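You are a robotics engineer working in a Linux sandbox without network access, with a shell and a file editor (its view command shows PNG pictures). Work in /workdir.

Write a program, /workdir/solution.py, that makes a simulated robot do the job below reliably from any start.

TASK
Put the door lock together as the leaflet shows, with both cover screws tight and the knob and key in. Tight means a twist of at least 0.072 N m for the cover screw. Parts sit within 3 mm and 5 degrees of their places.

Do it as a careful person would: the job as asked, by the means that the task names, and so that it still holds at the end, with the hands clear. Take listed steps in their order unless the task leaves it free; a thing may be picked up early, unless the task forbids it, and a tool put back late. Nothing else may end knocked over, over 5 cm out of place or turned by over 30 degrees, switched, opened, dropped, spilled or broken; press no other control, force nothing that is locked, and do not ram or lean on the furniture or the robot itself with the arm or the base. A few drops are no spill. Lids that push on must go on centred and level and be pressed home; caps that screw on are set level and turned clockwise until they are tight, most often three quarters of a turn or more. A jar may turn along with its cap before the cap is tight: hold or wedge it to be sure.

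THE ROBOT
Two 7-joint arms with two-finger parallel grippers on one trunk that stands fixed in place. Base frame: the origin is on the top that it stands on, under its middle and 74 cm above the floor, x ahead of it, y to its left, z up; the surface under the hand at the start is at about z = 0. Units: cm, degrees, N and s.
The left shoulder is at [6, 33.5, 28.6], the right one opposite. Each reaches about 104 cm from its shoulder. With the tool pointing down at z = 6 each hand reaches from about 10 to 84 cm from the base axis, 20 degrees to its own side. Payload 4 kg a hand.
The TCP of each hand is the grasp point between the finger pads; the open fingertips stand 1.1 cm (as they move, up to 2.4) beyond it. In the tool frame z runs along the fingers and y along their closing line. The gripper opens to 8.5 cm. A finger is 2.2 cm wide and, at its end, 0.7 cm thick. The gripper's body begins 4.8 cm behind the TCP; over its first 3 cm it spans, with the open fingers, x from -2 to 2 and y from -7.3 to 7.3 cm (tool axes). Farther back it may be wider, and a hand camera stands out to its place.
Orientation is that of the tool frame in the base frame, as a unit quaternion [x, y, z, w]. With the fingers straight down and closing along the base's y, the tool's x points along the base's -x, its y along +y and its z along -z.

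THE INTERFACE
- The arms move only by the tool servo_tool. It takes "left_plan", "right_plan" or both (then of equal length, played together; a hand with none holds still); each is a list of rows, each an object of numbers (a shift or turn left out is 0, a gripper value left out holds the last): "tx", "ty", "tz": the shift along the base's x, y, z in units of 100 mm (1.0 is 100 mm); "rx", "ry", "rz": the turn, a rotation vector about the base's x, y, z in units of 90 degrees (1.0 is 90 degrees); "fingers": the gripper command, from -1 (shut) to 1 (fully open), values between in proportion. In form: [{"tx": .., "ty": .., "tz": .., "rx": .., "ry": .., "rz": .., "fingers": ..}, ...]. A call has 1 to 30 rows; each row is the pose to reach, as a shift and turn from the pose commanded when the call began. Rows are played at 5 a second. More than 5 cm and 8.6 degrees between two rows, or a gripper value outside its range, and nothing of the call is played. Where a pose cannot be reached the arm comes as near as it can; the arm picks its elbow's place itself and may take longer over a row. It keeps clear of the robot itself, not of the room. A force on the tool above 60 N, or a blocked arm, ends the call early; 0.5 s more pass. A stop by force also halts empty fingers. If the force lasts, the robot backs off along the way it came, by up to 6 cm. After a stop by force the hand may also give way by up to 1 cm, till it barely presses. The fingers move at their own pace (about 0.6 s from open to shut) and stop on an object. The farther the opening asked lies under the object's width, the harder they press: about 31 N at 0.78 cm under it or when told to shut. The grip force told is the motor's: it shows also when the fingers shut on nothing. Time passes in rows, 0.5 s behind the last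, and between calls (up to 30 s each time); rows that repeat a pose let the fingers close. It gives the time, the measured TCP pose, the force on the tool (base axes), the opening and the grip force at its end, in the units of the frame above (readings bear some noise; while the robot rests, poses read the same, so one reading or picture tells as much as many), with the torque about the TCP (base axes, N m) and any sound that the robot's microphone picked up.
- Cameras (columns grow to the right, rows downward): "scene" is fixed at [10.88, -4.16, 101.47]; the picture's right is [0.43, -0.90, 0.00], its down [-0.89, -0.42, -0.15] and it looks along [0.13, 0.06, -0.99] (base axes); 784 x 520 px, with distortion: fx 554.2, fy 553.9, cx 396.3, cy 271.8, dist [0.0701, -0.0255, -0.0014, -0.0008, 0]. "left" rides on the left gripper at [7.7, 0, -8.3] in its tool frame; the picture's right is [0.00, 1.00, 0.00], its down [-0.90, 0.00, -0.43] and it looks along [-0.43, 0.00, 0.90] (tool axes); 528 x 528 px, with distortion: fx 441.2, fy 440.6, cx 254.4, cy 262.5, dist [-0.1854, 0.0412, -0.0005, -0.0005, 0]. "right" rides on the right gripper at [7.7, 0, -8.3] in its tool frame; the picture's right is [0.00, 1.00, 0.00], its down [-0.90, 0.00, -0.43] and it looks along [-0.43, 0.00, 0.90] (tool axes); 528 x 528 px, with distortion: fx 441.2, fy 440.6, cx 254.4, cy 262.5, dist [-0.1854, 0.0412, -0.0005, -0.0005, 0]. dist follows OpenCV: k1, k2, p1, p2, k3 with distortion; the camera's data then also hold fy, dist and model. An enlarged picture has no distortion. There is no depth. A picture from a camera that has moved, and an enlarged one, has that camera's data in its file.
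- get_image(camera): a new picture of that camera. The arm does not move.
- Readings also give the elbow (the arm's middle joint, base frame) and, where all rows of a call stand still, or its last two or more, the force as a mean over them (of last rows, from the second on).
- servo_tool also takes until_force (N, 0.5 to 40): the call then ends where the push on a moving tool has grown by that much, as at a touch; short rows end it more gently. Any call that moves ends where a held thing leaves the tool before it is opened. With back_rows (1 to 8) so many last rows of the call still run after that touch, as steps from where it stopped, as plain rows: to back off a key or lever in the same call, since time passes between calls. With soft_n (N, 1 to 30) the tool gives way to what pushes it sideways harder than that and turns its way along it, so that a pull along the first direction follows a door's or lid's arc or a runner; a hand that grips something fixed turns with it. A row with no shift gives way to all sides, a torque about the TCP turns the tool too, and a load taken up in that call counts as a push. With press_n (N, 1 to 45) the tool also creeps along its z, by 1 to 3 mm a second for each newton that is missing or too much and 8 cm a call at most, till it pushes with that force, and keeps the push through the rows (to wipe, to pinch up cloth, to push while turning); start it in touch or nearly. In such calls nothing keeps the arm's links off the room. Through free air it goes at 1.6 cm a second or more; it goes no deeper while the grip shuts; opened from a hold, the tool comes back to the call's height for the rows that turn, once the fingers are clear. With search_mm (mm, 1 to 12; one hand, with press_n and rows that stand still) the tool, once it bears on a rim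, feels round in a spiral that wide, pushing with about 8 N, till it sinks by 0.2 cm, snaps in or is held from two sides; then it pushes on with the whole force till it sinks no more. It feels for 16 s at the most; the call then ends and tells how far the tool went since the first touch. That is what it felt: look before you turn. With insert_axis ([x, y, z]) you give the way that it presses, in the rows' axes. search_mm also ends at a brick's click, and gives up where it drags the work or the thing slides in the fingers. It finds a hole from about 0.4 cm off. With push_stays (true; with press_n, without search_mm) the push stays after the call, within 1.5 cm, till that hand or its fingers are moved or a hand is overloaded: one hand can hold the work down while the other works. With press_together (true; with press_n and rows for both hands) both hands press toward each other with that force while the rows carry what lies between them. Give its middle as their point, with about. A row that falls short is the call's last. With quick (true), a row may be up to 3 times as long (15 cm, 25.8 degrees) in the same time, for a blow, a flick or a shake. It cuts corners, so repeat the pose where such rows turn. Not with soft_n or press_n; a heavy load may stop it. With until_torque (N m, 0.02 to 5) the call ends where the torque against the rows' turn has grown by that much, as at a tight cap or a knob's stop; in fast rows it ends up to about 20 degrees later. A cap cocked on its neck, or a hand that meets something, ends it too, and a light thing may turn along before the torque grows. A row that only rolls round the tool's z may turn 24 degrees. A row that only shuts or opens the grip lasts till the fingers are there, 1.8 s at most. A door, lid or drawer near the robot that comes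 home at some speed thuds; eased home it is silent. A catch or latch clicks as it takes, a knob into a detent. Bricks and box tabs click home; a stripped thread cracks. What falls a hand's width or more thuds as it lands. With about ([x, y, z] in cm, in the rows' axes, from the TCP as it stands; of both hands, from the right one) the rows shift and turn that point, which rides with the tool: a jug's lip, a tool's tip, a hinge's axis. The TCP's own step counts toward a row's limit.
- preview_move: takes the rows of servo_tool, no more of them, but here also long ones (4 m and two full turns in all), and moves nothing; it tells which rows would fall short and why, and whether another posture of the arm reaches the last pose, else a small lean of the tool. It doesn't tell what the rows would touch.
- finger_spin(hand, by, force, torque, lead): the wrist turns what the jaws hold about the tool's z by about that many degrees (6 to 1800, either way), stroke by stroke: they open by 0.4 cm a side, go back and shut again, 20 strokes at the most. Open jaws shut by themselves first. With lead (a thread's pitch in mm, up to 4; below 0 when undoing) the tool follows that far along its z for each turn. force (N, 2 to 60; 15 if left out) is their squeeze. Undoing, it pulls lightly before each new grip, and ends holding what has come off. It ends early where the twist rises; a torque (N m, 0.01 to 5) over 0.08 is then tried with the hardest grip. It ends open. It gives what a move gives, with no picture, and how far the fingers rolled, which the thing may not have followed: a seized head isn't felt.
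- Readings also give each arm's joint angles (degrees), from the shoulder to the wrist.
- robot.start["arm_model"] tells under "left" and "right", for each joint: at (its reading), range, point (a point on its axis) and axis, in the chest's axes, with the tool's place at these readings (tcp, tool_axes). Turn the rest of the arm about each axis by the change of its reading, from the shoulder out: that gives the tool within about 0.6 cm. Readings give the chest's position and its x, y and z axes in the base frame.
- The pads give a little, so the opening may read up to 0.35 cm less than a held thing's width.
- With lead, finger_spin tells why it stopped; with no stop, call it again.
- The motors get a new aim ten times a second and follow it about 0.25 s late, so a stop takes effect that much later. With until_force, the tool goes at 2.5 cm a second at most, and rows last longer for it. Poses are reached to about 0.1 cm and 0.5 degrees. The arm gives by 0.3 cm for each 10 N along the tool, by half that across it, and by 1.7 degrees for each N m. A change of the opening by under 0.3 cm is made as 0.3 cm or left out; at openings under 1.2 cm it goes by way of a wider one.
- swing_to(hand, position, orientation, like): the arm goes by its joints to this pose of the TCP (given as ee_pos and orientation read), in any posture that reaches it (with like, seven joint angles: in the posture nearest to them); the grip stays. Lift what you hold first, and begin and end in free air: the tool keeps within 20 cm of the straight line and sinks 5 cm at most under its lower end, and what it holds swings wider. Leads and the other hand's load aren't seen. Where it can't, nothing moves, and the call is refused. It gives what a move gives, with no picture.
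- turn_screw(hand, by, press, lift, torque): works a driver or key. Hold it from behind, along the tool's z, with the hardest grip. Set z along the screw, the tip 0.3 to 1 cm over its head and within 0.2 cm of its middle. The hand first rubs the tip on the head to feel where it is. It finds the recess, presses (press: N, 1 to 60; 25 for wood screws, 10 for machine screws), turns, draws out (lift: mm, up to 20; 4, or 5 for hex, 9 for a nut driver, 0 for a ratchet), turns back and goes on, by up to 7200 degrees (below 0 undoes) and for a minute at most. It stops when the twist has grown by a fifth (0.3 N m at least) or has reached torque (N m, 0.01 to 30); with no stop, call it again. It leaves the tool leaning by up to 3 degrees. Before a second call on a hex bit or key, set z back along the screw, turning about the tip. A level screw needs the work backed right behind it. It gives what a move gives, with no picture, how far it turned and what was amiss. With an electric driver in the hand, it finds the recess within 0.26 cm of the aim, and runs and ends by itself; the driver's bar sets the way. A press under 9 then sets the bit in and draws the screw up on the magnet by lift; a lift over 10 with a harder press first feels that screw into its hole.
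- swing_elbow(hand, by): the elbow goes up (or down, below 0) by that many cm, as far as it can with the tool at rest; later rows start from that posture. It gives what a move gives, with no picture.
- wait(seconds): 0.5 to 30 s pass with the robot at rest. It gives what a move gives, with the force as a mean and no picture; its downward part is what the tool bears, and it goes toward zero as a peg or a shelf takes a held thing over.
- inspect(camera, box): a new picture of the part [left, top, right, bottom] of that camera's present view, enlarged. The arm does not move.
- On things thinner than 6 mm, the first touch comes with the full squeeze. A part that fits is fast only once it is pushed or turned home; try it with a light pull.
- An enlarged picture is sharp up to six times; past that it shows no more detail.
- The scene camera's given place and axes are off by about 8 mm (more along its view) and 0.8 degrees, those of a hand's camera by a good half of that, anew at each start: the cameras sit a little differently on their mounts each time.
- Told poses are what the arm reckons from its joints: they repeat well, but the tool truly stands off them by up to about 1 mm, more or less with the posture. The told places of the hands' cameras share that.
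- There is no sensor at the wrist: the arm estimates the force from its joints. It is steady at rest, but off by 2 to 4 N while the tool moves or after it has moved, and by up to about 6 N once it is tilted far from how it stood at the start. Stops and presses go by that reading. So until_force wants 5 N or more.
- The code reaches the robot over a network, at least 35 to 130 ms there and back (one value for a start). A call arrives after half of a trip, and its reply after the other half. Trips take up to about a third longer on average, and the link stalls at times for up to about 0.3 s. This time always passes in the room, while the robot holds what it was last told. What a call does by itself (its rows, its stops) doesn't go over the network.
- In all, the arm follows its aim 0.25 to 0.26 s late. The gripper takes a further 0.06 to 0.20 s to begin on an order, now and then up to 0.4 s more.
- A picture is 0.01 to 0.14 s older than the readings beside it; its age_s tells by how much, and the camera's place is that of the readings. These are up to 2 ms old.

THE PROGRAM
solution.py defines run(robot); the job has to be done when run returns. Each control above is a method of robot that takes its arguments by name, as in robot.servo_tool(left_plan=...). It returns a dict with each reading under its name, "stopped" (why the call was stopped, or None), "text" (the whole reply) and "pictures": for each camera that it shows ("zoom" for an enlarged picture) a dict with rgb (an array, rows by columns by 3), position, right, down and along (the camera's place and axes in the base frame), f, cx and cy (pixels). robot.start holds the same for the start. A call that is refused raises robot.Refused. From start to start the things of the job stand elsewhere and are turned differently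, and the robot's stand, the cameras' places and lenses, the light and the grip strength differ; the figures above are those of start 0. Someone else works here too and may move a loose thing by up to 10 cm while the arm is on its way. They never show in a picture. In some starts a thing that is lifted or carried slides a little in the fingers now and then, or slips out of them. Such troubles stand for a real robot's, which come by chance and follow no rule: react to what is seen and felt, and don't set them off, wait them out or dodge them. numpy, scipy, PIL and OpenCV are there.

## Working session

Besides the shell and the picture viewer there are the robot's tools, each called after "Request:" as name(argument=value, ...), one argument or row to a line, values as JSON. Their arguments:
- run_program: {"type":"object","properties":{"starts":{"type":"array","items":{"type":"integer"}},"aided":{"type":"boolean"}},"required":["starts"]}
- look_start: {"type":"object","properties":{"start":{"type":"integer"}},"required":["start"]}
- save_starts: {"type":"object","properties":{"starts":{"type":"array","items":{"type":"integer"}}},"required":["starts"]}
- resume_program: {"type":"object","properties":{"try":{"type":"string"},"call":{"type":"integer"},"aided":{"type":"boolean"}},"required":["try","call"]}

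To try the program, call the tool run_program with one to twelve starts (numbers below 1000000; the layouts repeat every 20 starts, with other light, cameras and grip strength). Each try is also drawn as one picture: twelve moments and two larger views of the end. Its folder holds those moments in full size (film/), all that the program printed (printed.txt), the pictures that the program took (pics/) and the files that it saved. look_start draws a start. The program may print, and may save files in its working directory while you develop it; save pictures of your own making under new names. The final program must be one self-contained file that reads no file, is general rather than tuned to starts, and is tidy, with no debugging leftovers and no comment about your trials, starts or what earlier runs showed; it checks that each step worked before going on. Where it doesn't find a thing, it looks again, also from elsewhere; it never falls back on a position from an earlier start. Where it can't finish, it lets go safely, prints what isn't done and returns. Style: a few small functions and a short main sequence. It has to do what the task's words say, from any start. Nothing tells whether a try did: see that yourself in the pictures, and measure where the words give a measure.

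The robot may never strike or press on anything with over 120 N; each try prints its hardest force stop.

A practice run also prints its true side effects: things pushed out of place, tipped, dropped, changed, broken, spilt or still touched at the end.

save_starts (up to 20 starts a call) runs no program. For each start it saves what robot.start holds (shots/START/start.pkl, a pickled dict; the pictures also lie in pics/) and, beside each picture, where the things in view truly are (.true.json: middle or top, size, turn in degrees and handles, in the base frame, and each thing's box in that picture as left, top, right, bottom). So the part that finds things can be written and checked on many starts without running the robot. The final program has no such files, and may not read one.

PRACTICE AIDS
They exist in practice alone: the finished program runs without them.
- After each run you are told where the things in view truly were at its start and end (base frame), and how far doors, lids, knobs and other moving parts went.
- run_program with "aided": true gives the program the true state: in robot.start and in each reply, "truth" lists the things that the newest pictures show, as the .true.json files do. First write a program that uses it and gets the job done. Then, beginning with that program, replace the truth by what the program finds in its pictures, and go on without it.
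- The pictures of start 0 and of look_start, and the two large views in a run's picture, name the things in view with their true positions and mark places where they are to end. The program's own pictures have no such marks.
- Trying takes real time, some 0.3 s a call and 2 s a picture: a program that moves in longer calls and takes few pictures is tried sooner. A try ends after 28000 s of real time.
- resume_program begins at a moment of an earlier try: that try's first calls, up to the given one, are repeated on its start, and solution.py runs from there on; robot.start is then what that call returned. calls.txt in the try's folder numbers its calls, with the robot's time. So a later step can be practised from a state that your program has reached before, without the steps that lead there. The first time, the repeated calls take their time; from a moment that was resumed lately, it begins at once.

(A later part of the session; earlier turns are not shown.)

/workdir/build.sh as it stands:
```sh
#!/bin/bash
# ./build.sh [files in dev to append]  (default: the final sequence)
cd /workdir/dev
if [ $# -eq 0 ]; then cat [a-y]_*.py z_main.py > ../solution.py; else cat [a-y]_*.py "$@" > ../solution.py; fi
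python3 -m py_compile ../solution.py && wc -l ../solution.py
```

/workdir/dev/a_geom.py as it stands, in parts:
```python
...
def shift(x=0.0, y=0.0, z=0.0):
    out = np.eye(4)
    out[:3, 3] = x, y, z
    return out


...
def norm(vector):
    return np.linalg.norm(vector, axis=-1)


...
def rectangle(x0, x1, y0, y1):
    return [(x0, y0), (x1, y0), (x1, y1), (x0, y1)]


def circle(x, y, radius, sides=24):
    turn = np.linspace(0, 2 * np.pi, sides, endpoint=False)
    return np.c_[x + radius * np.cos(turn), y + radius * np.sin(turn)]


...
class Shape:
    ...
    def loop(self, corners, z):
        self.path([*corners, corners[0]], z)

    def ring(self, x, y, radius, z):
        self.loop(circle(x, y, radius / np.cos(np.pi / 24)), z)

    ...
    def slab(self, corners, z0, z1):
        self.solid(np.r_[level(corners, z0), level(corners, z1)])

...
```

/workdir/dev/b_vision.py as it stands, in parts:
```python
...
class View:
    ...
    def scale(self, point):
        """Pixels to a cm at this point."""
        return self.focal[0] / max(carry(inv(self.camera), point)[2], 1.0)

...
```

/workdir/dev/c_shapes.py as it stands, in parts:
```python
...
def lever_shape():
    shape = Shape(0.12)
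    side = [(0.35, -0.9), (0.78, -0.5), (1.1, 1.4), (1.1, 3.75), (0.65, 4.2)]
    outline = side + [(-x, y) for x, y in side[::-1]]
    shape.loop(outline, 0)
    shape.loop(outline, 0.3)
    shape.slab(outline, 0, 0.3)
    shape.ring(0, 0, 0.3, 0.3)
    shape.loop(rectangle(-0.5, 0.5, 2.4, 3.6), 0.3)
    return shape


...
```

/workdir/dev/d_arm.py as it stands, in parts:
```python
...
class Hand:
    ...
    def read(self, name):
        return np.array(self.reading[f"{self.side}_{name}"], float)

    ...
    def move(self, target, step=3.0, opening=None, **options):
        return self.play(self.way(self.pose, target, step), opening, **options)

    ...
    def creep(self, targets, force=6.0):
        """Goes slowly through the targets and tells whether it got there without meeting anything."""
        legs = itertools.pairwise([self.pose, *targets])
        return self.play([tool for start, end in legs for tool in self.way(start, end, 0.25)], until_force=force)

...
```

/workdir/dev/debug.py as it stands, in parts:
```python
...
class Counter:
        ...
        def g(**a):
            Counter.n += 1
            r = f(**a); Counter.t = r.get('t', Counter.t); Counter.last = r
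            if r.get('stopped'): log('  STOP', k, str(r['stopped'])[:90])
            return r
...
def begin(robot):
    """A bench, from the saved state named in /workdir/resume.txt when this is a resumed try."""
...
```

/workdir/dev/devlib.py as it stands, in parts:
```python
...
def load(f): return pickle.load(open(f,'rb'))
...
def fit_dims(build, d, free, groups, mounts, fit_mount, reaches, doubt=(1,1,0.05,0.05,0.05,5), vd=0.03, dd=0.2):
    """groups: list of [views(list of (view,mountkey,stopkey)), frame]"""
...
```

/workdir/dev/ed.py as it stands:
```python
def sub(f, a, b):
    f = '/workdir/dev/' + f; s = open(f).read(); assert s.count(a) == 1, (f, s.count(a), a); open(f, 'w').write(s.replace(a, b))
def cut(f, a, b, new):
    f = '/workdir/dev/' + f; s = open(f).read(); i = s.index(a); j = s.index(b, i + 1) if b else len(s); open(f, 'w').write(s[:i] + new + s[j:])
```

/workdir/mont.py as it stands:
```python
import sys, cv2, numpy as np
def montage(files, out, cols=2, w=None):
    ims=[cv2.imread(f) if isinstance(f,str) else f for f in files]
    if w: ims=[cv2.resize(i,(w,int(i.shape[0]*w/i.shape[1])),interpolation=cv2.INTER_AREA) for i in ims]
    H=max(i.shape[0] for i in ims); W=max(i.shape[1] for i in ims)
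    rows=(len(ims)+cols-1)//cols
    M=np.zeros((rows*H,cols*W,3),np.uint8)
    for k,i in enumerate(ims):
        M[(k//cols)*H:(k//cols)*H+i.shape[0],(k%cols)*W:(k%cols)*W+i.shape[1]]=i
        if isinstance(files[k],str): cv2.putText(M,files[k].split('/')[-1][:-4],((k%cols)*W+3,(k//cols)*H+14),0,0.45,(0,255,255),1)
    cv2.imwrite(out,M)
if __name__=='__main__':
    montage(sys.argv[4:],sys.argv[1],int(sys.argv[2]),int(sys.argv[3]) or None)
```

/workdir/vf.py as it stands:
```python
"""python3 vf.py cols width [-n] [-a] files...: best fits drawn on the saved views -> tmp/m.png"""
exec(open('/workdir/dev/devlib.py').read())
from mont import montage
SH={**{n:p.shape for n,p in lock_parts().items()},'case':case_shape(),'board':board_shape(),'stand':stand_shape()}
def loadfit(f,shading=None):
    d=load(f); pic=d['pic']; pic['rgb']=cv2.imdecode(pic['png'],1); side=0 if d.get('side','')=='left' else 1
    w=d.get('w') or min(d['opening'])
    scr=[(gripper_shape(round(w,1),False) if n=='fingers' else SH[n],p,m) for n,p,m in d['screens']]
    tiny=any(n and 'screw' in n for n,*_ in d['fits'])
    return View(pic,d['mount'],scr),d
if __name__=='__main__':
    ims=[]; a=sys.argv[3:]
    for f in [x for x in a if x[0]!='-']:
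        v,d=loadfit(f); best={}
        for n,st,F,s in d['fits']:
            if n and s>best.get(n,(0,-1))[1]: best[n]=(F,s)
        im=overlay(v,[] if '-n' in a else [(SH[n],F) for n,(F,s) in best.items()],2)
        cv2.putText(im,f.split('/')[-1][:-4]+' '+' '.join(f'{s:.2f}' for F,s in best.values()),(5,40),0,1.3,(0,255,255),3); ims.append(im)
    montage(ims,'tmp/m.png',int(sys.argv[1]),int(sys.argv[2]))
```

View /workdir/start0/pics/000_scene.png

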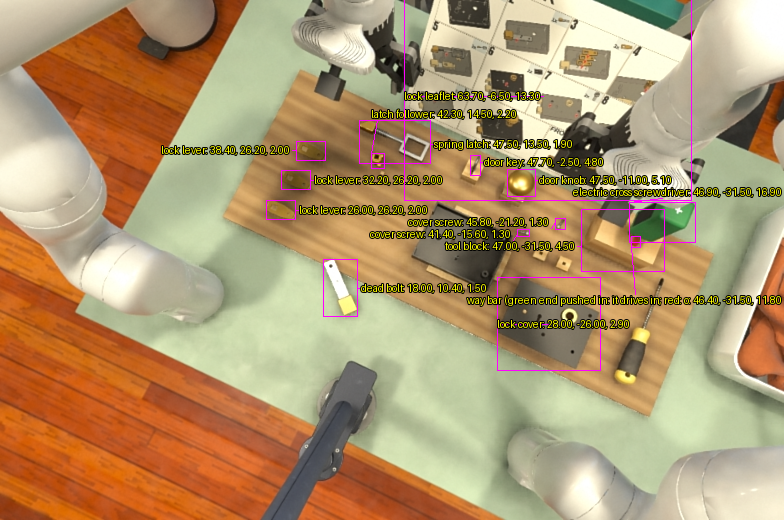

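```bash
cd /workdir; python3 sm.py runs/028_*; grep -v ' reg ' runs/028_start0/log.txt | cut -c1-190 | sed -n '1,400p' | awk 'NR>0' | tail -n 95
```

```text
028_start0 357 fin:N2 dea lev1 lev2 lev3 fol lat cov:s2 FAIL scr1:p3s12
028_start1 375 fin:N8 dea lev1 lev2 lev3:p4f1 fol lat:f1s1 cov scr1:p2 FAIL scr2:f1N2
028_start2 287 fin:N17 dea lev1 lev2 lev3 fol lat cov:s2 scr1:p2 FAIL scr2
028_start3 198 fin:N6 dea:p2 lev1 FAIL lev2:s8
[192] measure 0.76 0.78 hand 0.01 0.00 -0.00 | 0.1 0.1 0.2  off 0.19 -0.75 1.78 | -0.0 -0.2 0.1 w 0.67
[194] creep 1.82 True left [-0.02  0.08 -0.02] F [ 0.9 -0.4  1.2]
[196] measure 0.78 0.81 hand -0.00 -0.01 -0.00 | -0.3 0.3 0.2  off -0.01 0.06 0.02 | -0.0 0.5 0.3 w 0.67
[200] examine latch l 0.72 (3: 0.77) 0.74 2.37 -1.88 0.39 | 0.1 -0.0 -0.1 0.74
[200] ===== latch t 316.1
[200] PLAN cover -6.00 -19.50 1.20 | -0.0 0.0 0.0 -> [0. 0.] left [221.7  10.    4.2]
[208] examine cover l 0.93 (3: 0.93) 0.93 -5.96 -19.54 1.19 | 0.0 0.0 0.0 0.93
[210] examine cover l 0.90 (3: 0.90) 0.90 -5.93 -19.53 1.21 | -0.0 0.0 -0.1 0.90
[212] creep 1.50 True left [0.08 0.07 0.07] F [-1.  -1.3 -0.4]
[213] shut 2.53 31.0
[213] pick True w [2.53, 2.69]
[216] measure 0.28 (56: 0.92) 0.26 hand 0.30 0.06 -0.15 | 0.9 -3.0 -2.7  off 0.27 0.02 2.08 | 0.7 -3.1 -3.0 w 2.53
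[219] measure 0.91 0.91 hand 0.02 0.02 0.02 | 0.1 0.0 -0.2  off -0.01 0.05 2.22 | 0.0 -0.0 -0.0 w 2.53
[222] measure 0.86 0.93 hand -0.03 0.05 0.04 | 0.1 -0.0 0.0  off 0.03 -0.00 0.86 | 0.1 -0.1 0.0 w 2.53
[224]   STOP servo_tool stopped in row 4 (left hand): the force on the tool changed by as much as was asked; the c
[224] creep 0.78 False left [-0.03  0.02  0.37] F [ 0.2 -2.6 -2. ]
[225]   STOP servo_tool stopped in row 2 (left hand): the force on the tool changed by as much as was asked; the c
[225] creep 0.37 False left [-0.02  0.02  0.37] F [ 0.  -2.6 -2. ]
[227] measure 0.94 0.93 hand -0.01 -0.03 -0.06 | -0.2 -0.1 -0.1  off -0.01 0.05 0.36 | -0.1 -0.1 0.1 w 2.53
[231] measure 0.85 0.87 hand 0.04 -0.03 0.02 | 0.0 0.2 -0.0  off -0.06 -0.07 2.20 | -0.1 0.4 -0.0 w 2.53
[234] measure 0.93 0.93 hand -0.00 -0.02 0.01 | 0.1 0.0 0.1  off 0.02 -0.06 0.78 | 0.0 -0.1 -0.1 w 2.53
[236] creep 0.74 True left [ 0.03 -0.03  0.18] F [-0.7 -1.6  2.7]
[238] measure 0.86 0.86 hand -0.02 0.02 -0.02 | -0.1 0.1 -0.0  off 0.04 0.08 0.15 | -0.1 0.1 0.2 w 2.53
[242] examine cover l 0.91 (3: 0.91) 0.91 0.01 0.08 2.44 | 0.0 -0.0 0.1 0.91
[242] ===== cover t 364.1
[242] PLAN screw 1 7.22 -8.07 0.21 | 57.9 67.4 -65.8 -> [-4. 22.] right [98.7  0.   2.5]
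[248] examine screw 1 r 0.77 0.77 7.43 -7.97 0.21 | 59.9 66.3 -68.1 0.79
[250] examine screw 1 r 0.82 0.82 7.41 -7.95 0.21 | 59.5 66.5 -67.7 0.81
[252]   STOP servo_tool stopped in row 8 (right hand): the force on the tool changed by as much as was asked; the 
[252] creep 1.98 False left [0.04 0.01 0.28] F [-0.1  1.3  2.7]
[253] shut 0.9 30.9
[253] pick True w [3.01, 0.9]
[255] measure 0.89 0.96 hand 0.01 -0.05 -0.01 | -0.0 -1.2 0.0  off -4.07 17.47 0.74 | 25.9 78.7 -29.8 w 0.90
[257] measure 0.93 0.93 hand -0.02 -0.01 0.03 | -0.0 -0.2 -0.0  off -3.96 17.41 -0.60 | 26.0 79.3 -29.8 w 0.90
[259] creep 0.31 True left [-0.01 -0.02  0.06] F [-1.4  0.3  2. ]
[260] measure 0.97 0.96 hand -0.03 0.02 -0.00 | -0.0 -0.1 -0.1  off -4.00 17.50 -0.88 | 26.2 79.5 -29.6 w 0.90
[263] examine screw 1 r 0.82 0.82 -4.04 21.98 0.20 | 25.6 79.8 -29.2 0.85
[263] PLAN screw 1 -4.04 21.98 0.20 | 25.6 79.8 -29.2 -> [0.  4.5] right [-35.8  50.    2.5]
[267] examine screw 1 r 0.63 0.63 -3.90 21.94 0.20 | 25.7 79.8 -29.3 0.78
[269] examine screw 1 r 0.68 0.68 -3.83 21.99 0.20 | 25.8 79.8 -29.3 0.80
[271]   STOP servo_tool stopped in row 8 (right hand): the force on the tool changed by as much as was asked; the 
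[271] creep 2.00 False left [0.03 0.03 0.29] F [0.1 1.3 3.9]
[272] shut 0.9 31.0
[272] pick True w [3.01, 0.9]
[275] measure 0.90 0.86 hand -0.00 0.05 0.01 | 1.2 -1.0 0.8  off -0.02 -0.02 3.31 | 0.5 -1.2 -39.3 w 0.90
[278] measure 0.88 0.87 hand -0.00 0.04 -0.00 | 0.2 -1.2 0.1  off 0.01 0.08 1.75 | -0.1 -1.2 -39.8 w 0.90
[280] creep 0.85 True left [0.01 0.   0.03] F [-0.9 -0.3 -0.5]
[282] measure 0.91 0.90 hand -0.04 -0.03 0.01 | 0.1 -0.2 0.1  off 0.01 0.01 0.82 | 0.2 0.0 -39.9 w 0.90
[286] examine screw 1 r 0.90 0.94 -0.17 4.72 1.57 | 0.0 0.3 -36.9 0.90
[286] PLAN screw 1 -0.17 4.72 1.57 | 0.0 0.3 -36.9 -> [0.  4.5] left [82.8  0.   2.5]
[292] examine screw 1 l 0.97 0.96 -0.06 4.49 1.60 | -0.7 0.2 -40.0 0.97
[294] examine screw 1 l 0.87 0.89 -0.05 4.46 1.60 | -1.0 -0.0 -35.0 0.87
[296] creep 1.67 True left [ 0.03 -0.01 -0.04] F [ 0.  -1.   0.1]
[297] shut 0.9 30.9
[297] pick True w [0.9, 1.41]
[300] measure 0.93 0.91 hand 0.00 0.04 -0.01 | 2.3 1.8 -0.0  off -0.03 0.02 3.22 | 2.6 0.9 -39.9 w 0.90
[303] measure 0.65 (20: 0.87) 0.34 hand -0.36 0.40 0.05 | 9.7 10.2 -0.6  off 0.09 0.14 2.47 | 12.6 6.1 -40.5 w 0.93
[305]   STOP servo_tool stopped in row 4 (left hand): the force on the tool changed by as much as was asked; the c
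[305] creep 0.96 False left [ 0.11 -0.09  0.65] F [-1.4 -1.7  1.2]
[306]   STOP servo_tool stopped in row 3 (left hand): the force on the tool changed by as much as was asked; the c
[306] creep 0.65 False left [ 0.1  -0.12  0.64] F [-0.9 -0.9  0.9]
[308] measure 0.65 (20: 0.94) 0.36 hand -0.25 0.34 -0.09 | 7.7 6.4 0.2  off 0.15 0.28 1.35 | 9.5 3.0 -39.7 w 0.90
[310] travel l [33.8 -1.5  8.9] err 0.06 0.3 [ 12  35 -34 124  -8   8  70] drift 62
[312] measure 0.97 0.91 hand -0.06 0.06 -0.03 | 0.6 0.6 -0.0  off 0.04 0.05 3.17 | 1.0 0.5 -39.8 w 0.90
[315] measure 0.90 0.91 hand -0.01 0.05 -0.02 | 1.5 -0.1 0.6  off 0.01 0.08 1.73 | 1.3 -0.7 -39.7 w 0.90
[317]   STOP servo_tool stopped in row 4 (left hand): the force on the tool changed by as much as was asked; the c
[317] creep 0.85 False left [ 0.04 -0.03  0.6 ] F [-1.7 -2.2  0.7]
[318]   STOP servo_tool stopped in row 3 (left hand): the force on the tool changed by as much as was asked; the c
[318] creep 0.60 False left [ 0.05 -0.04  0.6 ] F [-1.6 -0.9 -0.8]
[320] measure 0.91 0.90 hand 0.01 0.05 -0.00 | 1.8 0.3 0.5  off 0.08 0.00 1.39 | 1.9 -0.2 -39.6 w 0.90
[322] travel l [33.9 -1.4  8.9] err 0.04 0.2 [  4  39 -41 125  -6   6  72] drift 71
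[324] measure 0.93 0.94 hand -0.02 0.07 -0.02 | 1.8 0.5 0.4  off 0.04 0.07 3.22 | 1.9 -0.3 -39.3 w 0.90
[327] measure 0.88 0.92 hand -0.01 0.08 -0.04 | 0.9 0.3 0.2  off 0.03 0.11 1.61 | 0.9 -0.2 -39.6 w 0.90
[329]   STOP servo_tool stopped in row 4 (left hand): the force on the tool changed by as much as was asked; the c
[329] creep 0.95 False left [-0.06 -0.07  0.54] F [-0.6 -0.7 -0.3]
[330]   STOP servo_tool stopped in row 3 (left hand): the force on the tool changed by as much as was asked; the c
[330] creep 0.54 False left [-0.03 -0.04  0.54] F [-0.3 -2.1  0.1]
[332] measure 0.86 0.90 hand -0.01 0.03 -0.02 | 1.0 0.2 0.3  off -0.02 -0.02 1.32 | 0.9 -0.3 -39.8 w 0.90
[334] travel l [34.  -1.3  9. ] err 0.11 0.5 [ -2  43 -46 124  -4   7  74] drift 75
[336] measure 0.86 0.86 hand 0.00 -0.01 -0.00 | 0.7 0.1 0.2  off -0.05 0.08 3.28 | 0.8 0.3 -39.6 w 0.90
[339] measure 0.84 0.88 hand -0.02 -0.01 -0.02 | 0.2 0.0 0.1  off 0.04 -0.04 1.66 | 0.3 -0.5 -40.1 w 0.90
[341]   STOP servo_tool stopped in row 4 (left hand): the force on the tool changed by as much as was asked; the c
[341] creep 0.86 False left [ 0.02 -0.03  0.49] F [-0.1  0.1  0.2]
[342]   STOP servo_tool stopped in row 2 (left hand): the force on the tool changed by as much as was asked; the c
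[342] creep 0.49 False left [ 0.01 -0.03  0.49] F [-0.4 -0.4 -0.3]
[344] measure 0.85 0.94 hand -0.01 0.03 -0.02 | -0.2 -0.3 0.1  off 0.02 -0.02 1.28 | -0.5 -0.2 -39.8 w 0.90
[346] travel l [34.  -1.3  9. ] err 0.08 0.4 [ -3  44 -47 124  -3   8  74] drift 75
[348] measure 0.84 0.86 hand 0.01 0.02 0.00 | 0.7 0.3 0.1  off -0.06 0.07 3.19 | 0.9 0.4 -40.1 w 0.90
[351] measure 0.87 0.86 hand 0.01 0.00 0.00 | 0.2 0.1 0.0  off 0.02 -0.05 1.64 | 0.3 -0.1 -40.2 w 0.90
[353]   STOP servo_tool stopped in row 4 (left hand): the force on the tool changed by as much as was asked; the c
[353] creep 0.87 False left [0.07 0.04 0.47] F [-0.5 -1.6 -0.4]
[354]   STOP servo_tool stopped in row 2 (left hand): the force on the tool changed by as much as was asked; the c
[354] creep 0.47 False left [ 0.09 -0.    0.47] F [-1.  -0.5  0.6]
[356] measure 0.91 0.88 hand 0.01 -0.01 0.00 | 0.2 0.1 0.0  off 0.09 -0.03 1.28 | -0.1 -0.2 -40.0 w 0.90
[357] unfinished screw1 Unfinished('the screw 1 does not go in')
```

```bash
cd /workdir; grep -H -A2 -B3 'feel went' runs/*/log.txt | cut -c1-420 | head -60
```

```text
runs/024_start6/log.txt-[402] measure 0.88 0.88 hand 0.01 0.02 0.01 | -0.1 -0.2 0.1  off -0.01 0.03 1.47 | 0.2 -0.2 160.1 w 0.88
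runs/024_start6/log.txt-[404]   STOP servo_tool stopped in row 3 (right hand): the force on the tool changed by as much as was asked; the 
runs/024_start6/log.txt-[404] creep 0.67 False left [ 0.07 -0.02  0.37] F [-3.1 -1.1  0.2]
runs/024_start6/log.txt:[405] feel went [-0.23 -0.15  0.  ] F [ 2.2 -1.2  7.5] t: 663.5 left_ee_pos: [42.01, 45.06, 32.02] left_orientation: [0.924, -0.383, -0.003, 0.0] left_ft_force: [-1.0, -1.8, 2.1] left_mean force: [-1.02, -1.86, 1.98] left_wrist_torque: [0.27, -0.22, -0.11] left_grip_width: 2.48 left_grasp_force: 0.0 left_joint ang
runs/024_start6/log.txt-[406]  reg 0.85 0.85 0.03 -0.01 0.01 | 0.0 0.0 -0.3
runs/024_start6/log.txt-[407] measure 0.81 0.84 hand -0.07 -0.08 0.06 | -0.6 3.4 0.2  off -0.09 -0.07 1.21 | -5.5 -0.0 159.3 w 0.88
```

```bash
cd /workdir; grep -v ' reg ' runs/028_start3/log.txt | cut -c1-170 | tail -n 62 | head -40; cat runs/028_start0/printed.txt | cut -c1-300 | head -40
```

```text
[99] measure 0.83 0.82 hand -0.05 -0.01 -0.06 | 0.5 0.2 -0.2  off 0.05 -0.07 2.63 | 0.5 -0.1 0.2 w 2.58
[101] creep 2.61 True left [ 0.   -0.02  0.02] F [ 1.6 -0.7 -1.5]
[103] measure 0.86 0.86 hand 0.01 -0.03 -0.01 | 0.0 0.0 0.0  off 0.06 -0.03 0.04 | 0.0 -0.1 0.2 w 2.58
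[107] examine dead bolt l 0.92 (3: 0.95) 0.89 -2.33 0.01 0.30 | 0.0 -0.0 0.4 0.92
[107] ===== deadbolt t 165.9
[107] PLAN lever 1 4.40 31.05 0.80 | 0.0 -0.0 0.0 -> [-2.4  0. ] left [90.1  0.   3.8]
[109] examine lever 1 l 0.80 (3: 0.80) 0.80 4.41 31.05 0.87 | 0.0 -0.0 -0.0 0.80
[111] examine lever 1 l 0.81 (3: 0.81) 0.81 4.40 31.08 0.85 | 0.0 -0.0 -0.0 0.81
[113] creep 1.14 True left [-0.03  0.01 -0.06] F [ 0.8 -0.5  0.2]
[114] shut 2.21 43.5
[114] pick True w [2.21, 8.53]
[117] measure 0.71 0.71 hand 0.03 -0.01 0.01 | 0.3 -0.4 -0.1  off 0.11 -0.01 3.72 | 0.4 -0.3 -0.1 w 2.21
[120] measure 0.80 0.79 hand -0.00 -0.03 0.00 | -0.1 -0.2 -0.0  off 0.01 0.07 2.25 | -0.1 -0.2 -0.1 w 2.21
[122] creep 2.04 True left [ 0.04  0.05 -0.06] F [ 0.1 -0.4  0.4]
[124] measure 0.76 0.76 hand 0.02 0.00 0.00 | 0.0 -0.0 -0.0  off 0.05 0.06 0.16 | -0.0 -0.2 0.0 w 2.21
[128] examine lever 1 l 0.76 (3: 0.76) 0.76 -2.34 -0.03 0.85 | 0.0 -0.0 0.3 0.76
[128] ===== lever1 t 189.5
[128] PLAN lever 2 -1.80 31.05 0.80 | -0.0 -0.0 0.0 -> [-2.4  0. ] right [270.1   0.    3.8]
[133] travel r [32.2 26.9 10.2] err 0.06 0.2 [ 85  65  56  52 -49  82  46] drift 55
[134] examine lever 2 r 0.78 (3: 0.78) 0.78 -1.90 30.99 0.84 | 0.0 0.0 0.0 0.78
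[136] examine lever 2 r 0.82 (3: 0.82) 0.82 -1.91 31.01 0.88 | 0.0 -0.0 -0.0 0.82
[138] creep 1.10 True left [-0.04 -0.01  0.05] F [ 1.3 -1.7  0.3]
[139] shut 2.21 44.1
[139] pick True w [2.69, 2.21]
[140] travel r [31.5 -4.1  7.9] err 0.05 0.0 [ 88  42  59 118 -49  49  90] drift 59
[142] measure 0.69 (56: 0.76) 0.32 hand -0.10 -0.04 -0.00 | -0.0 1.2 -0.3  off -0.13 0.06 3.38 | -0.0 1.2 -0.4 w 2.21
[145] measure 0.73 0.73 hand 0.01 -0.02 -0.00 | 0.1 0.7 0.0  off 0.06 -0.02 1.94 | -0.1 0.9 0.1 w 2.21
[147] creep 1.75 True left [ 0.01 -0.04 -0.04] F [0.6 0.8 1.4]
[149] measure 0.67 (56: 0.78) 0.46 hand -0.02 -0.26 -0.19 | -4.0 3.4 -0.0  off -0.01 -0.29 -0.00 | -4.1 3.5 0.1 w 2.21
[151] travel r [31.4 -4.1  8.2] err 0.05 0.4 [ 91  38  59 124 -54  39  94] drift 59
[153] measure 0.72 0.72 hand 0.03 0.03 -0.05 | 1.7 -0.3 0.1  off 0.01 -0.06 3.36 | 1.5 -0.3 -0.2 w 2.21
[156] measure 0.69 0.72 hand -0.01 -0.03 0.02 | 0.1 -0.3 -0.0  off 0.03 -0.02 1.92 | 0.1 -0.4 -0.1 w 2.21
[158]   STOP servo_tool stopped in row 3 (right hand): the force on the tool changed by as much as was asked; the 
[158] creep 1.75 False left [0.01 0.01 1.36] F [ 1.4 -0.7  0.2]
[159]   STOP servo_tool stopped in row 2 (right hand): the force on the tool changed by as much as was asked; the 
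[159] creep 1.36 False left [0.   0.01 1.33] F [ 1.2 -0.7  0. ]
[161] measure 0.70 (56: 0.76) 0.26 hand -0.03 0.01 0.03 | -0.6 -0.1 -0.1  off 0.01 -0.00 1.61 | -1.0 -0.1 0.3 w 2.21
[163] travel r [31.4 -4.   8.2] err 0.03 0.2 [ 91  38  58 123 -52  41  92] drift 58
[165] measure 0.70 0.70 hand -0.01 0.03 0.01 | -0.1 -0.0 0.0  off -0.03 0.05 3.42 | -0.0 0.1 -0.2 w 2.21
[168] measure 0.73 0.74 hand -0.00 0.01 0.00 | 0.1 -0.0 0.0  off -0.04 -0.06 1.95 | 0.0 0.1 -0.2 w 2.21
unfinished screw1 Unfinished('the screw 1 does not go in')
```

```bash
cd /workdir; ls runs/028_start3/fits | sed -n '55,90p' | tr '\n' ' '; python3 vf.py 3 640 runs/028_start3/fits/{145,149,156}_me0.pkl && cp tmp/m.png tmp/m1.png; python3 vf.py 3 640 -n runs/028_start3/fits/{145,149,156}_me0.pkl; python3 -c "
import cv2,numpy as np
cv2.imwrite('tmp/m.png',np.vstack([cv2.imread('tmp/m1.png'),cv2.imread('tmp/m.png')]))"
```

```text
148_rg0.pkl 149_me0.pkl 152_rg0.pkl 153_me0.pkl 155_rg0.pkl 156_me0.pkl 160_rg0.pkl 161_me0.pkl 164_rg0.pkl 165_me0.pkl 167_rg0.pkl 168_me0.pkl 172_rg0.pkl 173_me0.pkl 176_rg0.pkl 177_me0.pkl 179_rg0.pkl 180_me0.pkl 184_rg0.pkl 185_me0.pkl 188_rg0.pkl 189_me0.pkl 191_rg0.pkl 192_me0.pkl 196_rg0.pkl 197_me0.pkl 
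```

View /workdir/tmp/m.png

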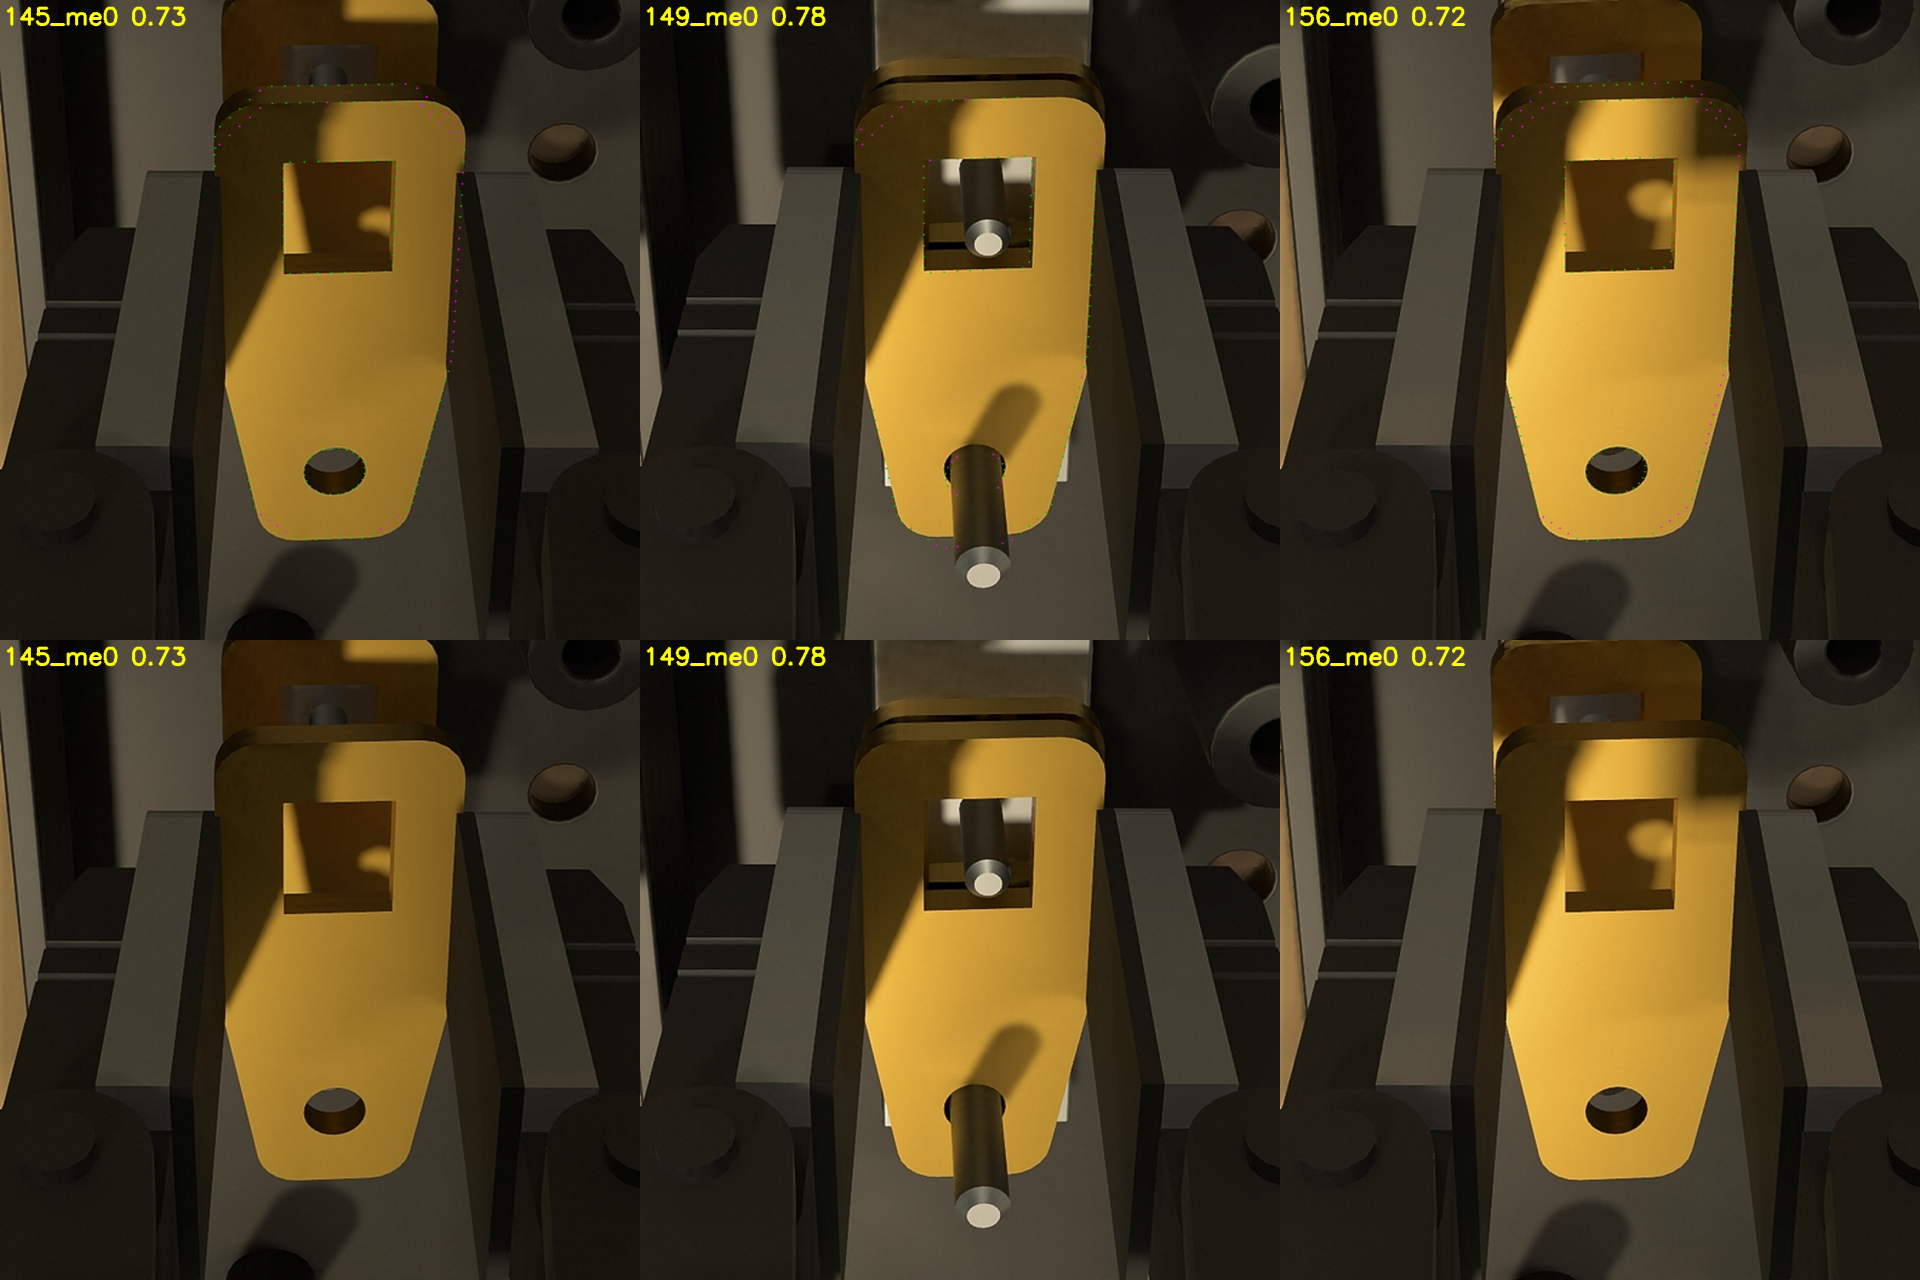

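```bash
cd /workdir; cat > dev/t21.py <<'EOF'
import sys; sys.argv=['x']
exec(open('/workdir/vf.py').read().split("if __name__")[0])
def rounded(corners, radii, n=4):
    out=[]; c=np.array(corners,float)
    for a,b,d,r in zip(np.roll(c,1,0),c,np.roll(c,-1,0),radii):
        if not r: out.append(b); continue
        u,v=(a-b)/norm(a-b),(d-b)/norm(d-b); half=np.arccos(u@v)/2; m=b+(u+v)/norm(u+v)*r/np.sin(half)
        p,q=b+u*r/np.tan(half)-m,b+v*r/np.tan(half)-m
        for t in np.linspace(0,1,n+1):
            w=p*(1-t)+q*t; out.append(m+w/norm(w)*r)
    return out
def build(d,S):
    s=S(0.1)
    side=[(d['bw'],-d['by']),(1.1,d['ty']),(1.1,d['top'])]
    o=rounded(side+[(-x,y) for x,y in side[::-1]],[d['r0'],0,d['r1'],d['r1'],0,d['r0']])
    s.loop(o,0); s.loop(o,d['h']); s.slab(o,0,d['h']); s.ring(0,0,d['hr'],d['h']); s.loop(rectangle(-d['wx'],d['wx'],d['w0'],d['w1']),d['h'])
    return s
d=dict(bw=.68,by=.9,ty=1.4,top=4.2,r0=.4,r1=.55,h=.3,hr=.3,wx=.5,w0=2.4,w1=3.6)
groups=[];mounts={}
for r in ('028_start0','028_start1','028_start2','028_start3'):
    for f in sorted(glob.glob(f'/workdir/runs/{r}/fits/*_[me][ex]0.pkl')):
        dd=load(f)
        if not (dd['fits'][0][0] or '').startswith('lever') or len(dd['fits'])>3: continue
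        v,dd=loadfit(f); n,st,F,s=max(dd['fits'],key=lambda x:x[3])
        if s<.76 or v.scale(F[:3,3])<55: continue
        v.screens=[x for x in v.screens if x[0] is not SH[n]]
        mounts[f]=v.mount; groups.append([[(v,f,f)],F])
groups=groups[::3]; mounts={g[0][0][1]:mounts[g[0][0][1]] for g in groups}; print(len(groups))
d=fit_dims(build,d,list(d),groups,mounts,False,[.1,.08,.06,.04,.03,.03],doubt=(.3,.3,.3,1,1,2),vd=.001)
EOF
python3 dev/t21.py | grep -v '^pose'
```

```text
16
bw=0.701(2) by=0.900(3) ty=1.391(9) top=4.182(7) r0=0.393(6) r1=0.393(4) h=0.299(4) hr=0.301(1) wx=0.493(1) w0=2.391(5) w1=3.577(6)
median res [0.07 0.3  0.08 0.13 0.11 0.07 0.2  0.13 0.17 0.34 0.28 0.24 0.12 0.14 0.15 0.09]
```

```bash
cd /workdir; python3 - <<'EOF'
exec(open('/workdir/dev/ed.py').read())
sub('c_shapes.py','''    side = [(0.35, -0.9), (0.78, -0.5), (1.1, 1.4), (1.1, 3.75), (0.65, 4.2)]
    outline = side + [(-x, y) for x, y in side[::-1]]
''','''    side = np.r_[circle(0.364, -0.5, 0.4), [(1.1, 1.4)], circle(0.7, 3.8, 0.4)]
    corners = np.r_[side, side * (-1, 1)]
    outline = corners[ConvexHull(corners).vertices]
''')
EOF
cat > dev/exp13.py <<'EOF'

def run(robot):
    b, done = begin(robot)
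    h = b.hands[0]; P = h.pose
    def rep(tag): print(tag, (h.pose - P)[:3, 3].round(2), h.read('ft_force'), h.reading['stopped'])
    rep('start')
    for dx, dy in [(0,0),(0,-.1),(.09,-.05),(-.09,-.05),(.09,.05),(-.09,.05),(0,.1)]:
        h.move(shift(dx, dy, 0.15) @ P, step=.25)
        r = h.creep([shift(dx, dy, -0.35) @ P]); rep(f'peck {dx} {dy} {r}')
EOF
echo /workdir/runs/028_start0/state_latch.pkl > resume.txt; ./build.sh debug.py exp13.py; sed -n '230,240p' runs/028_start0/calls.txt | cut -c1-150
```

```text
1485 ../solution.py
230 357.2 s inspect
231 358.4 s servo_tool
232 358.5 s get_image
233 358.7 s inspect
234 359.6 s servo_tool
235 360.8 s servo_tool
236 360.8 s get_image
237 361.0 s inspect
238 362.5 s servo_tool
239 364.1 s servo_tool
240 364.1 s get_image
```

Request:
resume_program(
  try="028_start0",
  call=236,
  aided=true,
)

```text
start 0: the program ran to its end; ended at 375 s after 14 calls; force stops 0; side effects: lock cover is still touched; picture: runs/029_start0/film.png
truly, at the start (base frame, cm): dead bolt middle [18.0, 10.4, 1.5], turned 49.0 degrees; lock lever middle [26.0, 26.2, 2.0], turned -90.0 degrees; lock lever middle [32.2, 26.2, 2.0], turned -90.0 degrees; lock lever middle [38.4, 26.2, 2.0], turned -90.0 degrees; latch follower middle [42.3, 14.5, 2.2], turned -79.0 degrees; spring latch middle [47.5, 13.5, 1.9], turned -90.0 degrees; lock cover middle [28.0, -26.0, 2.9], turned -90.0 degrees; door knob middle [47.5, -11.0, 5.1], turned -90.0 degrees; door key middle [47.7, -2.5, 4.8], turned -90.0 degrees; cover screw middle [41.4, -15.6, 1.3], turned 35.0 degrees; cover screw middle [45.8, -21.2, 1.3], turned 51.0 degrees; electric cross screwdriver middle [46.9, -31.5, 16.9], turned -90.0 degrees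; way bar (green end pushed in: it drives in; red: o middle [46.4, -31.5, 11.8], slid to 0.5 (shut -0.5, open 0.5); electric cross screwdriver shaft middle [47.0, -31.5, 6.5], turned to -0.0 degrees (shut 0.0, open 360.0); tool block middle [47.0, -31.5, 4.5], turned -90.0 degrees; lock leaflet middle [63.7, -6.5, 13.3], turned -90.0 degrees
truly, at the end (base frame, cm): dead bolt middle [31.5, -2.4, 2.3], turned -90.0 degrees; lock lever middle [31.5, -4.8, 2.6], turned -90.0 degrees; lock lever middle [31.5, -4.7, 2.3], turned -90.0 degrees; lock lever middle [31.6, -4.8, 2.0], turned -90.0 degrees; latch follower middle [36.3, -9.1, 2.3], turned -90.0 degrees; spring latch middle [36.3, -4.0, 2.3], turned -90.0 degrees; lock cover middle [34.0, -6.3, 4.2], turned -90.0 degrees; door knob middle [47.5, -11.0, 5.1], turned -90.0 degrees; door key middle [47.7, -2.5, 4.8], turned -90.0 degrees; cover screw middle [41.4, -15.6, 1.3], turned 35.0 degrees; lock case middle [33.9, -6.4, 2.5], turned -90.0 degrees; lock work board middle [36.5, -6.5, 2.3], turned -90.0 degrees; electric cross screwdriver middle [46.9, -31.4, 16.9], turned -90.0 degrees; way bar (green end pushed in: it drives in; red: o middle [46.4, -31.4, 11.8], slid to 0.5 (shut -0.5, open 0.5); tool block middle [47.0, -31.5, 4.5], turned -90.0 degrees; lock leaflet middle [63.7, -6.5, 13.3], turned -90.0 degrees
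truly, parts that move: way bar (green end pushed in: it drives in; red: o slides from -5 (shut) to 5 (open) mm: 5 at the start, 5 to 5 on the way, 5 at the end; electric cross screwdriver shaft turns from 0 (shut) to 360 (open) degrees: -0 at the start, -0 to 0.4 on the way, 0.4 at the end
start [0. 0. 0.] [-1.3 -2.1 -2. ] None
peck 0 0 False [-0.02 -0.02 -0.03] [-0.2 -0.5 -3. ] stopped in row 2 (left hand): the force on the tool changed by as much as was asked; the commanded pose now lies on the row's line, as far along as the tool got
peck 0 -0.1 False [ 0.02 -0.1  -0.04] [-2.  -0.7 -3. ] stopped in row 2 (left hand): the force on the tool changed by as much as was asked; the commanded pose now lies on the row's line, as far along as the tool got
peck 0.09 -0.05 False [ 0.   -0.06 -0.03] [-0.6 -2.1 -3.6] stopped in row 3 (left hand): the force on the tool changed by as much as was asked; the commanded pose now lies on the row's line, as far along as the tool got
peck -0.09 -0.05 True [-0.1  -0.08 -0.23] [-0.2 -1.5 -2.2] None
peck 0.09 0.05 False [ 0.02  0.03 -0.02] [-3.4 -2.9 -4.2] stopped in row 2 (left hand): the force on the tool changed by as much as was asked; the commanded pose now lies on the row's line, as far along as the tool got
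peck -0.09 0.05 False [-0.03  0.03 -0.02] [-0.6 -5.4 -2.6] stopped in row 2 (left hand): the force on the tool changed by as much as was asked; the commanded pose now lies on the row's line, as far along as the tool got
peck 0 0.1 True [-0.01  0.05 -0.02] [-1.2 -5.6 -0.9] None
```

```bash
cd /workdir; grep -H 'examine screw' runs/028_*/log.txt | awk -F'[][]' '$2<110' | cut -c6-140; grep -H -E 'examine cover|measure' runs/0{26,28}_*/log.txt | grep -B1 'examine cover' | grep -A1 measure | cut -c6-160
```

```text
028_start0/log.txt:[37] examine screw 1 l 0.71 0.71 7.22 -8.07 0.21 | 57.9 67.4 -65.8 0.76
028_start0/log.txt:[38] examine screw 2 l 0.43 0.38 -5.38 5.03 0.21 | -59.7 66.4 67.9 NO
028_start0/log.txt:[39] examine screw 2 l 0.29 0.32 16.65 -7.69 0.21 | 99.0 32.1 -112.5 NO
028_start0/log.txt:[40] examine screw 2 l 0.65 0.65 17.29 2.35 0.21 | -115.9 6.1 131.6 0.63
028_start1/log.txt:[42] examine screw 1 l 0.59 0.59 4.66 10.99 0.21 | -24.9 80.0 28.3 0.76
028_start1/log.txt:[43] examine screw 2 l 0.67 0.67 4.72 11.03 0.21 | -24.7 80.0 28.0 0.80
028_start2/log.txt:[47] examine screw 1 l 0.73 0.73 12.69 -10.34 0.21 | -0.0 82.7 0.0 0.79
028_start2/log.txt:[48] examine screw 2 l 0.34 0.47 17.70 3.08 0.21 | 116.7 4.4 -132.7 0.63
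028_start2/log.txt:[49] examine screw 2 l 0.33 0.43 11.88 13.28 0.21 | -59.8 66.3 67.9 NO
028_start2/log.txt:[50] examine screw 2 l 0.30 0.45 11.88 18.27 0.21 | 59.7 66.4 -67.9 NO
028_start2/log.txt:[51] examine screw 2 l 0.43 0.43 -10.87 11.70 0.21 | -91.6 40.7 104.1 NO
028_start3/log.txt:[37] examine screw 1 l 0.65 0.65 17.36 2.42 0.21 | -114.0 9.5 129.6 0.64
028_start3/log.txt:[38] examine screw 1 l 0.43 0.43 -5.36 5.02 0.21 | -59.7 66.4 67.9 NO
028_start3/log.txt:[39] examine screw 2 l 0.44 0.44 17.59 1.95 0.21 | -112.7 11.9 128.0 NO
028_start3/log.txt:[40] examine screw 2 l 0.43 0.43 -5.36 5.02 0.21 | -59.7 66.4 67.9 NO
028_start3/log.txt:[46] examine screw 2 l 0.22 0.38 12.03 20.21 0.21 | -83.9 48.5 95.3 NO
028_start3/log.txt:[47] examine screw 2 l 0.20 0.32 12.64 18.98 0.21 | -83.9 48.5 95.3 NO
028_start3/log.txt:[52] examine screw 2 r 0.69 0.69 8.33 -12.94 0.21 | 54.9 69.0 -62.4 0.76
028_start0/log.txt:[196] measure 0.78 0.81 hand -0.00 -0.01 -0.00 | -0.3 0.3 0.2  off -0.01 0.06 0.02 | -0.0 0.5 0.3 w 0.67
028_start0/log.txt:[208] examine cover l 0.93 (3: 0.93) 0.93 -5.96 -19.54 1.19 | 0.0 0.0 0.0 0.93

028_start0/log.txt:[238] measure 0.86 0.86 hand -0.02 0.02 -0.02 | -0.1 0.1 -0.0  off 0.04 0.08 0.15 | -0.1 0.1 0.2 w 2.53
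028_start0/log.txt:[242] examine cover l 0.91 (3: 0.91) 0.91 0.01 0.08 2.44 | 0.0 -0.0 0.1 0.91

028_start1/log.txt:[282] measure 0.52 0.80 hand -0.08 -0.00 -0.03 | 0.3 -0.6 -0.3  off -0.04 0.03 -0.00 | 0.3 -1.0 -0.4 w 0.67
028_start1/log.txt:[294] examine cover l 0.91 (3: 0.91) 0.90 -6.04 -19.55 1.23 | -0.0 -0.0 0.1 0.91

028_start1/log.txt:[309] measure 0.83 0.83 hand 0.05 -0.01 0.01 | -0.0 -0.1 -0.1  off -0.06 -0.03 0.06 | 0.1 0.3 0.2 w 2.52
028_start1/log.txt:[313] examine cover l 0.87 (3: 0.87) 0.86 0.00 -0.02 2.20 | -0.0 -0.0 0.1 0.87

028_start2/log.txt:[201] measure 0.71 0.71 hand -0.02 -0.00 -0.00 | -0.0 -0.3 -0.1  off 0.03 -0.02 0.00 | -0.1 -0.4 -0.1 w 0.68
028_start2/log.txt:[213] examine cover l 0.93 (3: 0.93) 0.93 -5.97 -19.52 1.20 | -0.1 -0.0 0.1 0.93

028_start2/log.txt:[240] measure 0.81 0.83 hand -0.02 0.08 0.01 | 0.0 0.1 0.1  off -0.07 0.10 0.12 | -0.1 -0.0 0.4 w 2.52
028_start2/log.txt:[244] examine cover l 0.71 (3: 0.90) 0.74 -0.06 0.09 2.29 | -0.1 -1.3 0.3 0.90
```

```bash
cd /workdir; cat dev/t10.py | head -40; cat dev/t19.py; python3 vf.py 4 400 -n runs/028_start0/fits/040_ex0.pkl runs/028_start2/fits/048_ex0.pkl runs/028_start3/fits/037_ex0.pkl $(ls runs/028_start1/fits/3[67]*_ex0.pkl) runs/028_start1/fits/042_ex0.pkl runs/028_start2/fits/047_ex0.pkl; grep 'examine screw 2' runs/028_start1/log.txt | cut -c1-120
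```

```text
exec(open('/workdir/dev/devlib.py').read())
import time
def layout(k):
    T=truths(k); b=Bench(FakeRobot(k)); key=[t for t in T if t['name']=='door key'][0]['centre']
    b.lay_out(shift(round(key[0]-13.7),round((key[1]-4)*2)/2,1)); n=1
    for t in T:
        nm={'dead bolt':'dead bolt','spring latch':'latch','latch follower':'follower','door knob':'knob','cover screw':'screw'}.get(t['name'])
        if not nm: continue
        if nm=='screw': nm=f'screw {n}'; n+=1
        p=b.parts[nm]; R=pose(yaw=t['yaw']+90)@p.rests[0]; c=np.array(t['centre'])
        p.pose=shift(*(c-carry(R,p.shape.middle)))@R
        if nm!='dead bolt': p.pose=p.rested(p.pose,1.0)
        elif t['tilt']>2: p.pose=raised(p.pose,.5)
    return b
if __name__=='__main__':
  for k in range(20):
    b=layout(k); o=[]; t=time.time()
    for p in b.parts.values():
        if p.frame is None: continue
        try:
            h,yaw,lean,w=plan(b,p,p.seats()); T=p.grip(p.pose,yaw,lean)
            o.append(f"{p.name[:2]}:{h.side[0]}{lean or ''}{'!' if w<p.width+1 else ''}/{effort(h,T):.2f}".replace('/0.70','').replace('/0.','/'))
        except Unfinished: o.append(p.name[:3]+':NONE')
        p.frame=p.seat
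    print(k,' '.join(o),round(time.time()-t))
exec(open('/workdir/dev/t10.py').read().split("if __name__")[0])
for k in map(int,sys.argv[1:]):
    b=layout(k); t=time.time()
    for n in list(b.parts)[:7]: b.parts[n].frame=b.parts[n].seat
    for n in ('screw 1','screw 2'):
        p=b.parts[n]
        try: g,(h,yaw,lean,w)=next_move(b,p); print(k,n,g[0][:2,3],h.side,lean,round(time.time()-t))
        except Unfinished: print(k,n,'none',round(time.time()-t))
        p.frame=p.seat
[43] examine screw 2 l 0.67 0.67 4.72 11.03 0.21 | -24.7 80.0 28.0 0.80
[361] examine screw 2 r 0.00 0.12 4.72 11.03 0.21 | -24.7 80.0 28.0 NO
[367] examine screw 2 l 0.52 0.25 16.92 1.76 0.22 | -112.5 12.1 127.8 NO
[375] examine screw 2 r 0.67 0.67 16.83 4.90 0.20 | 112.5 12.2 -127.9 0.73
```

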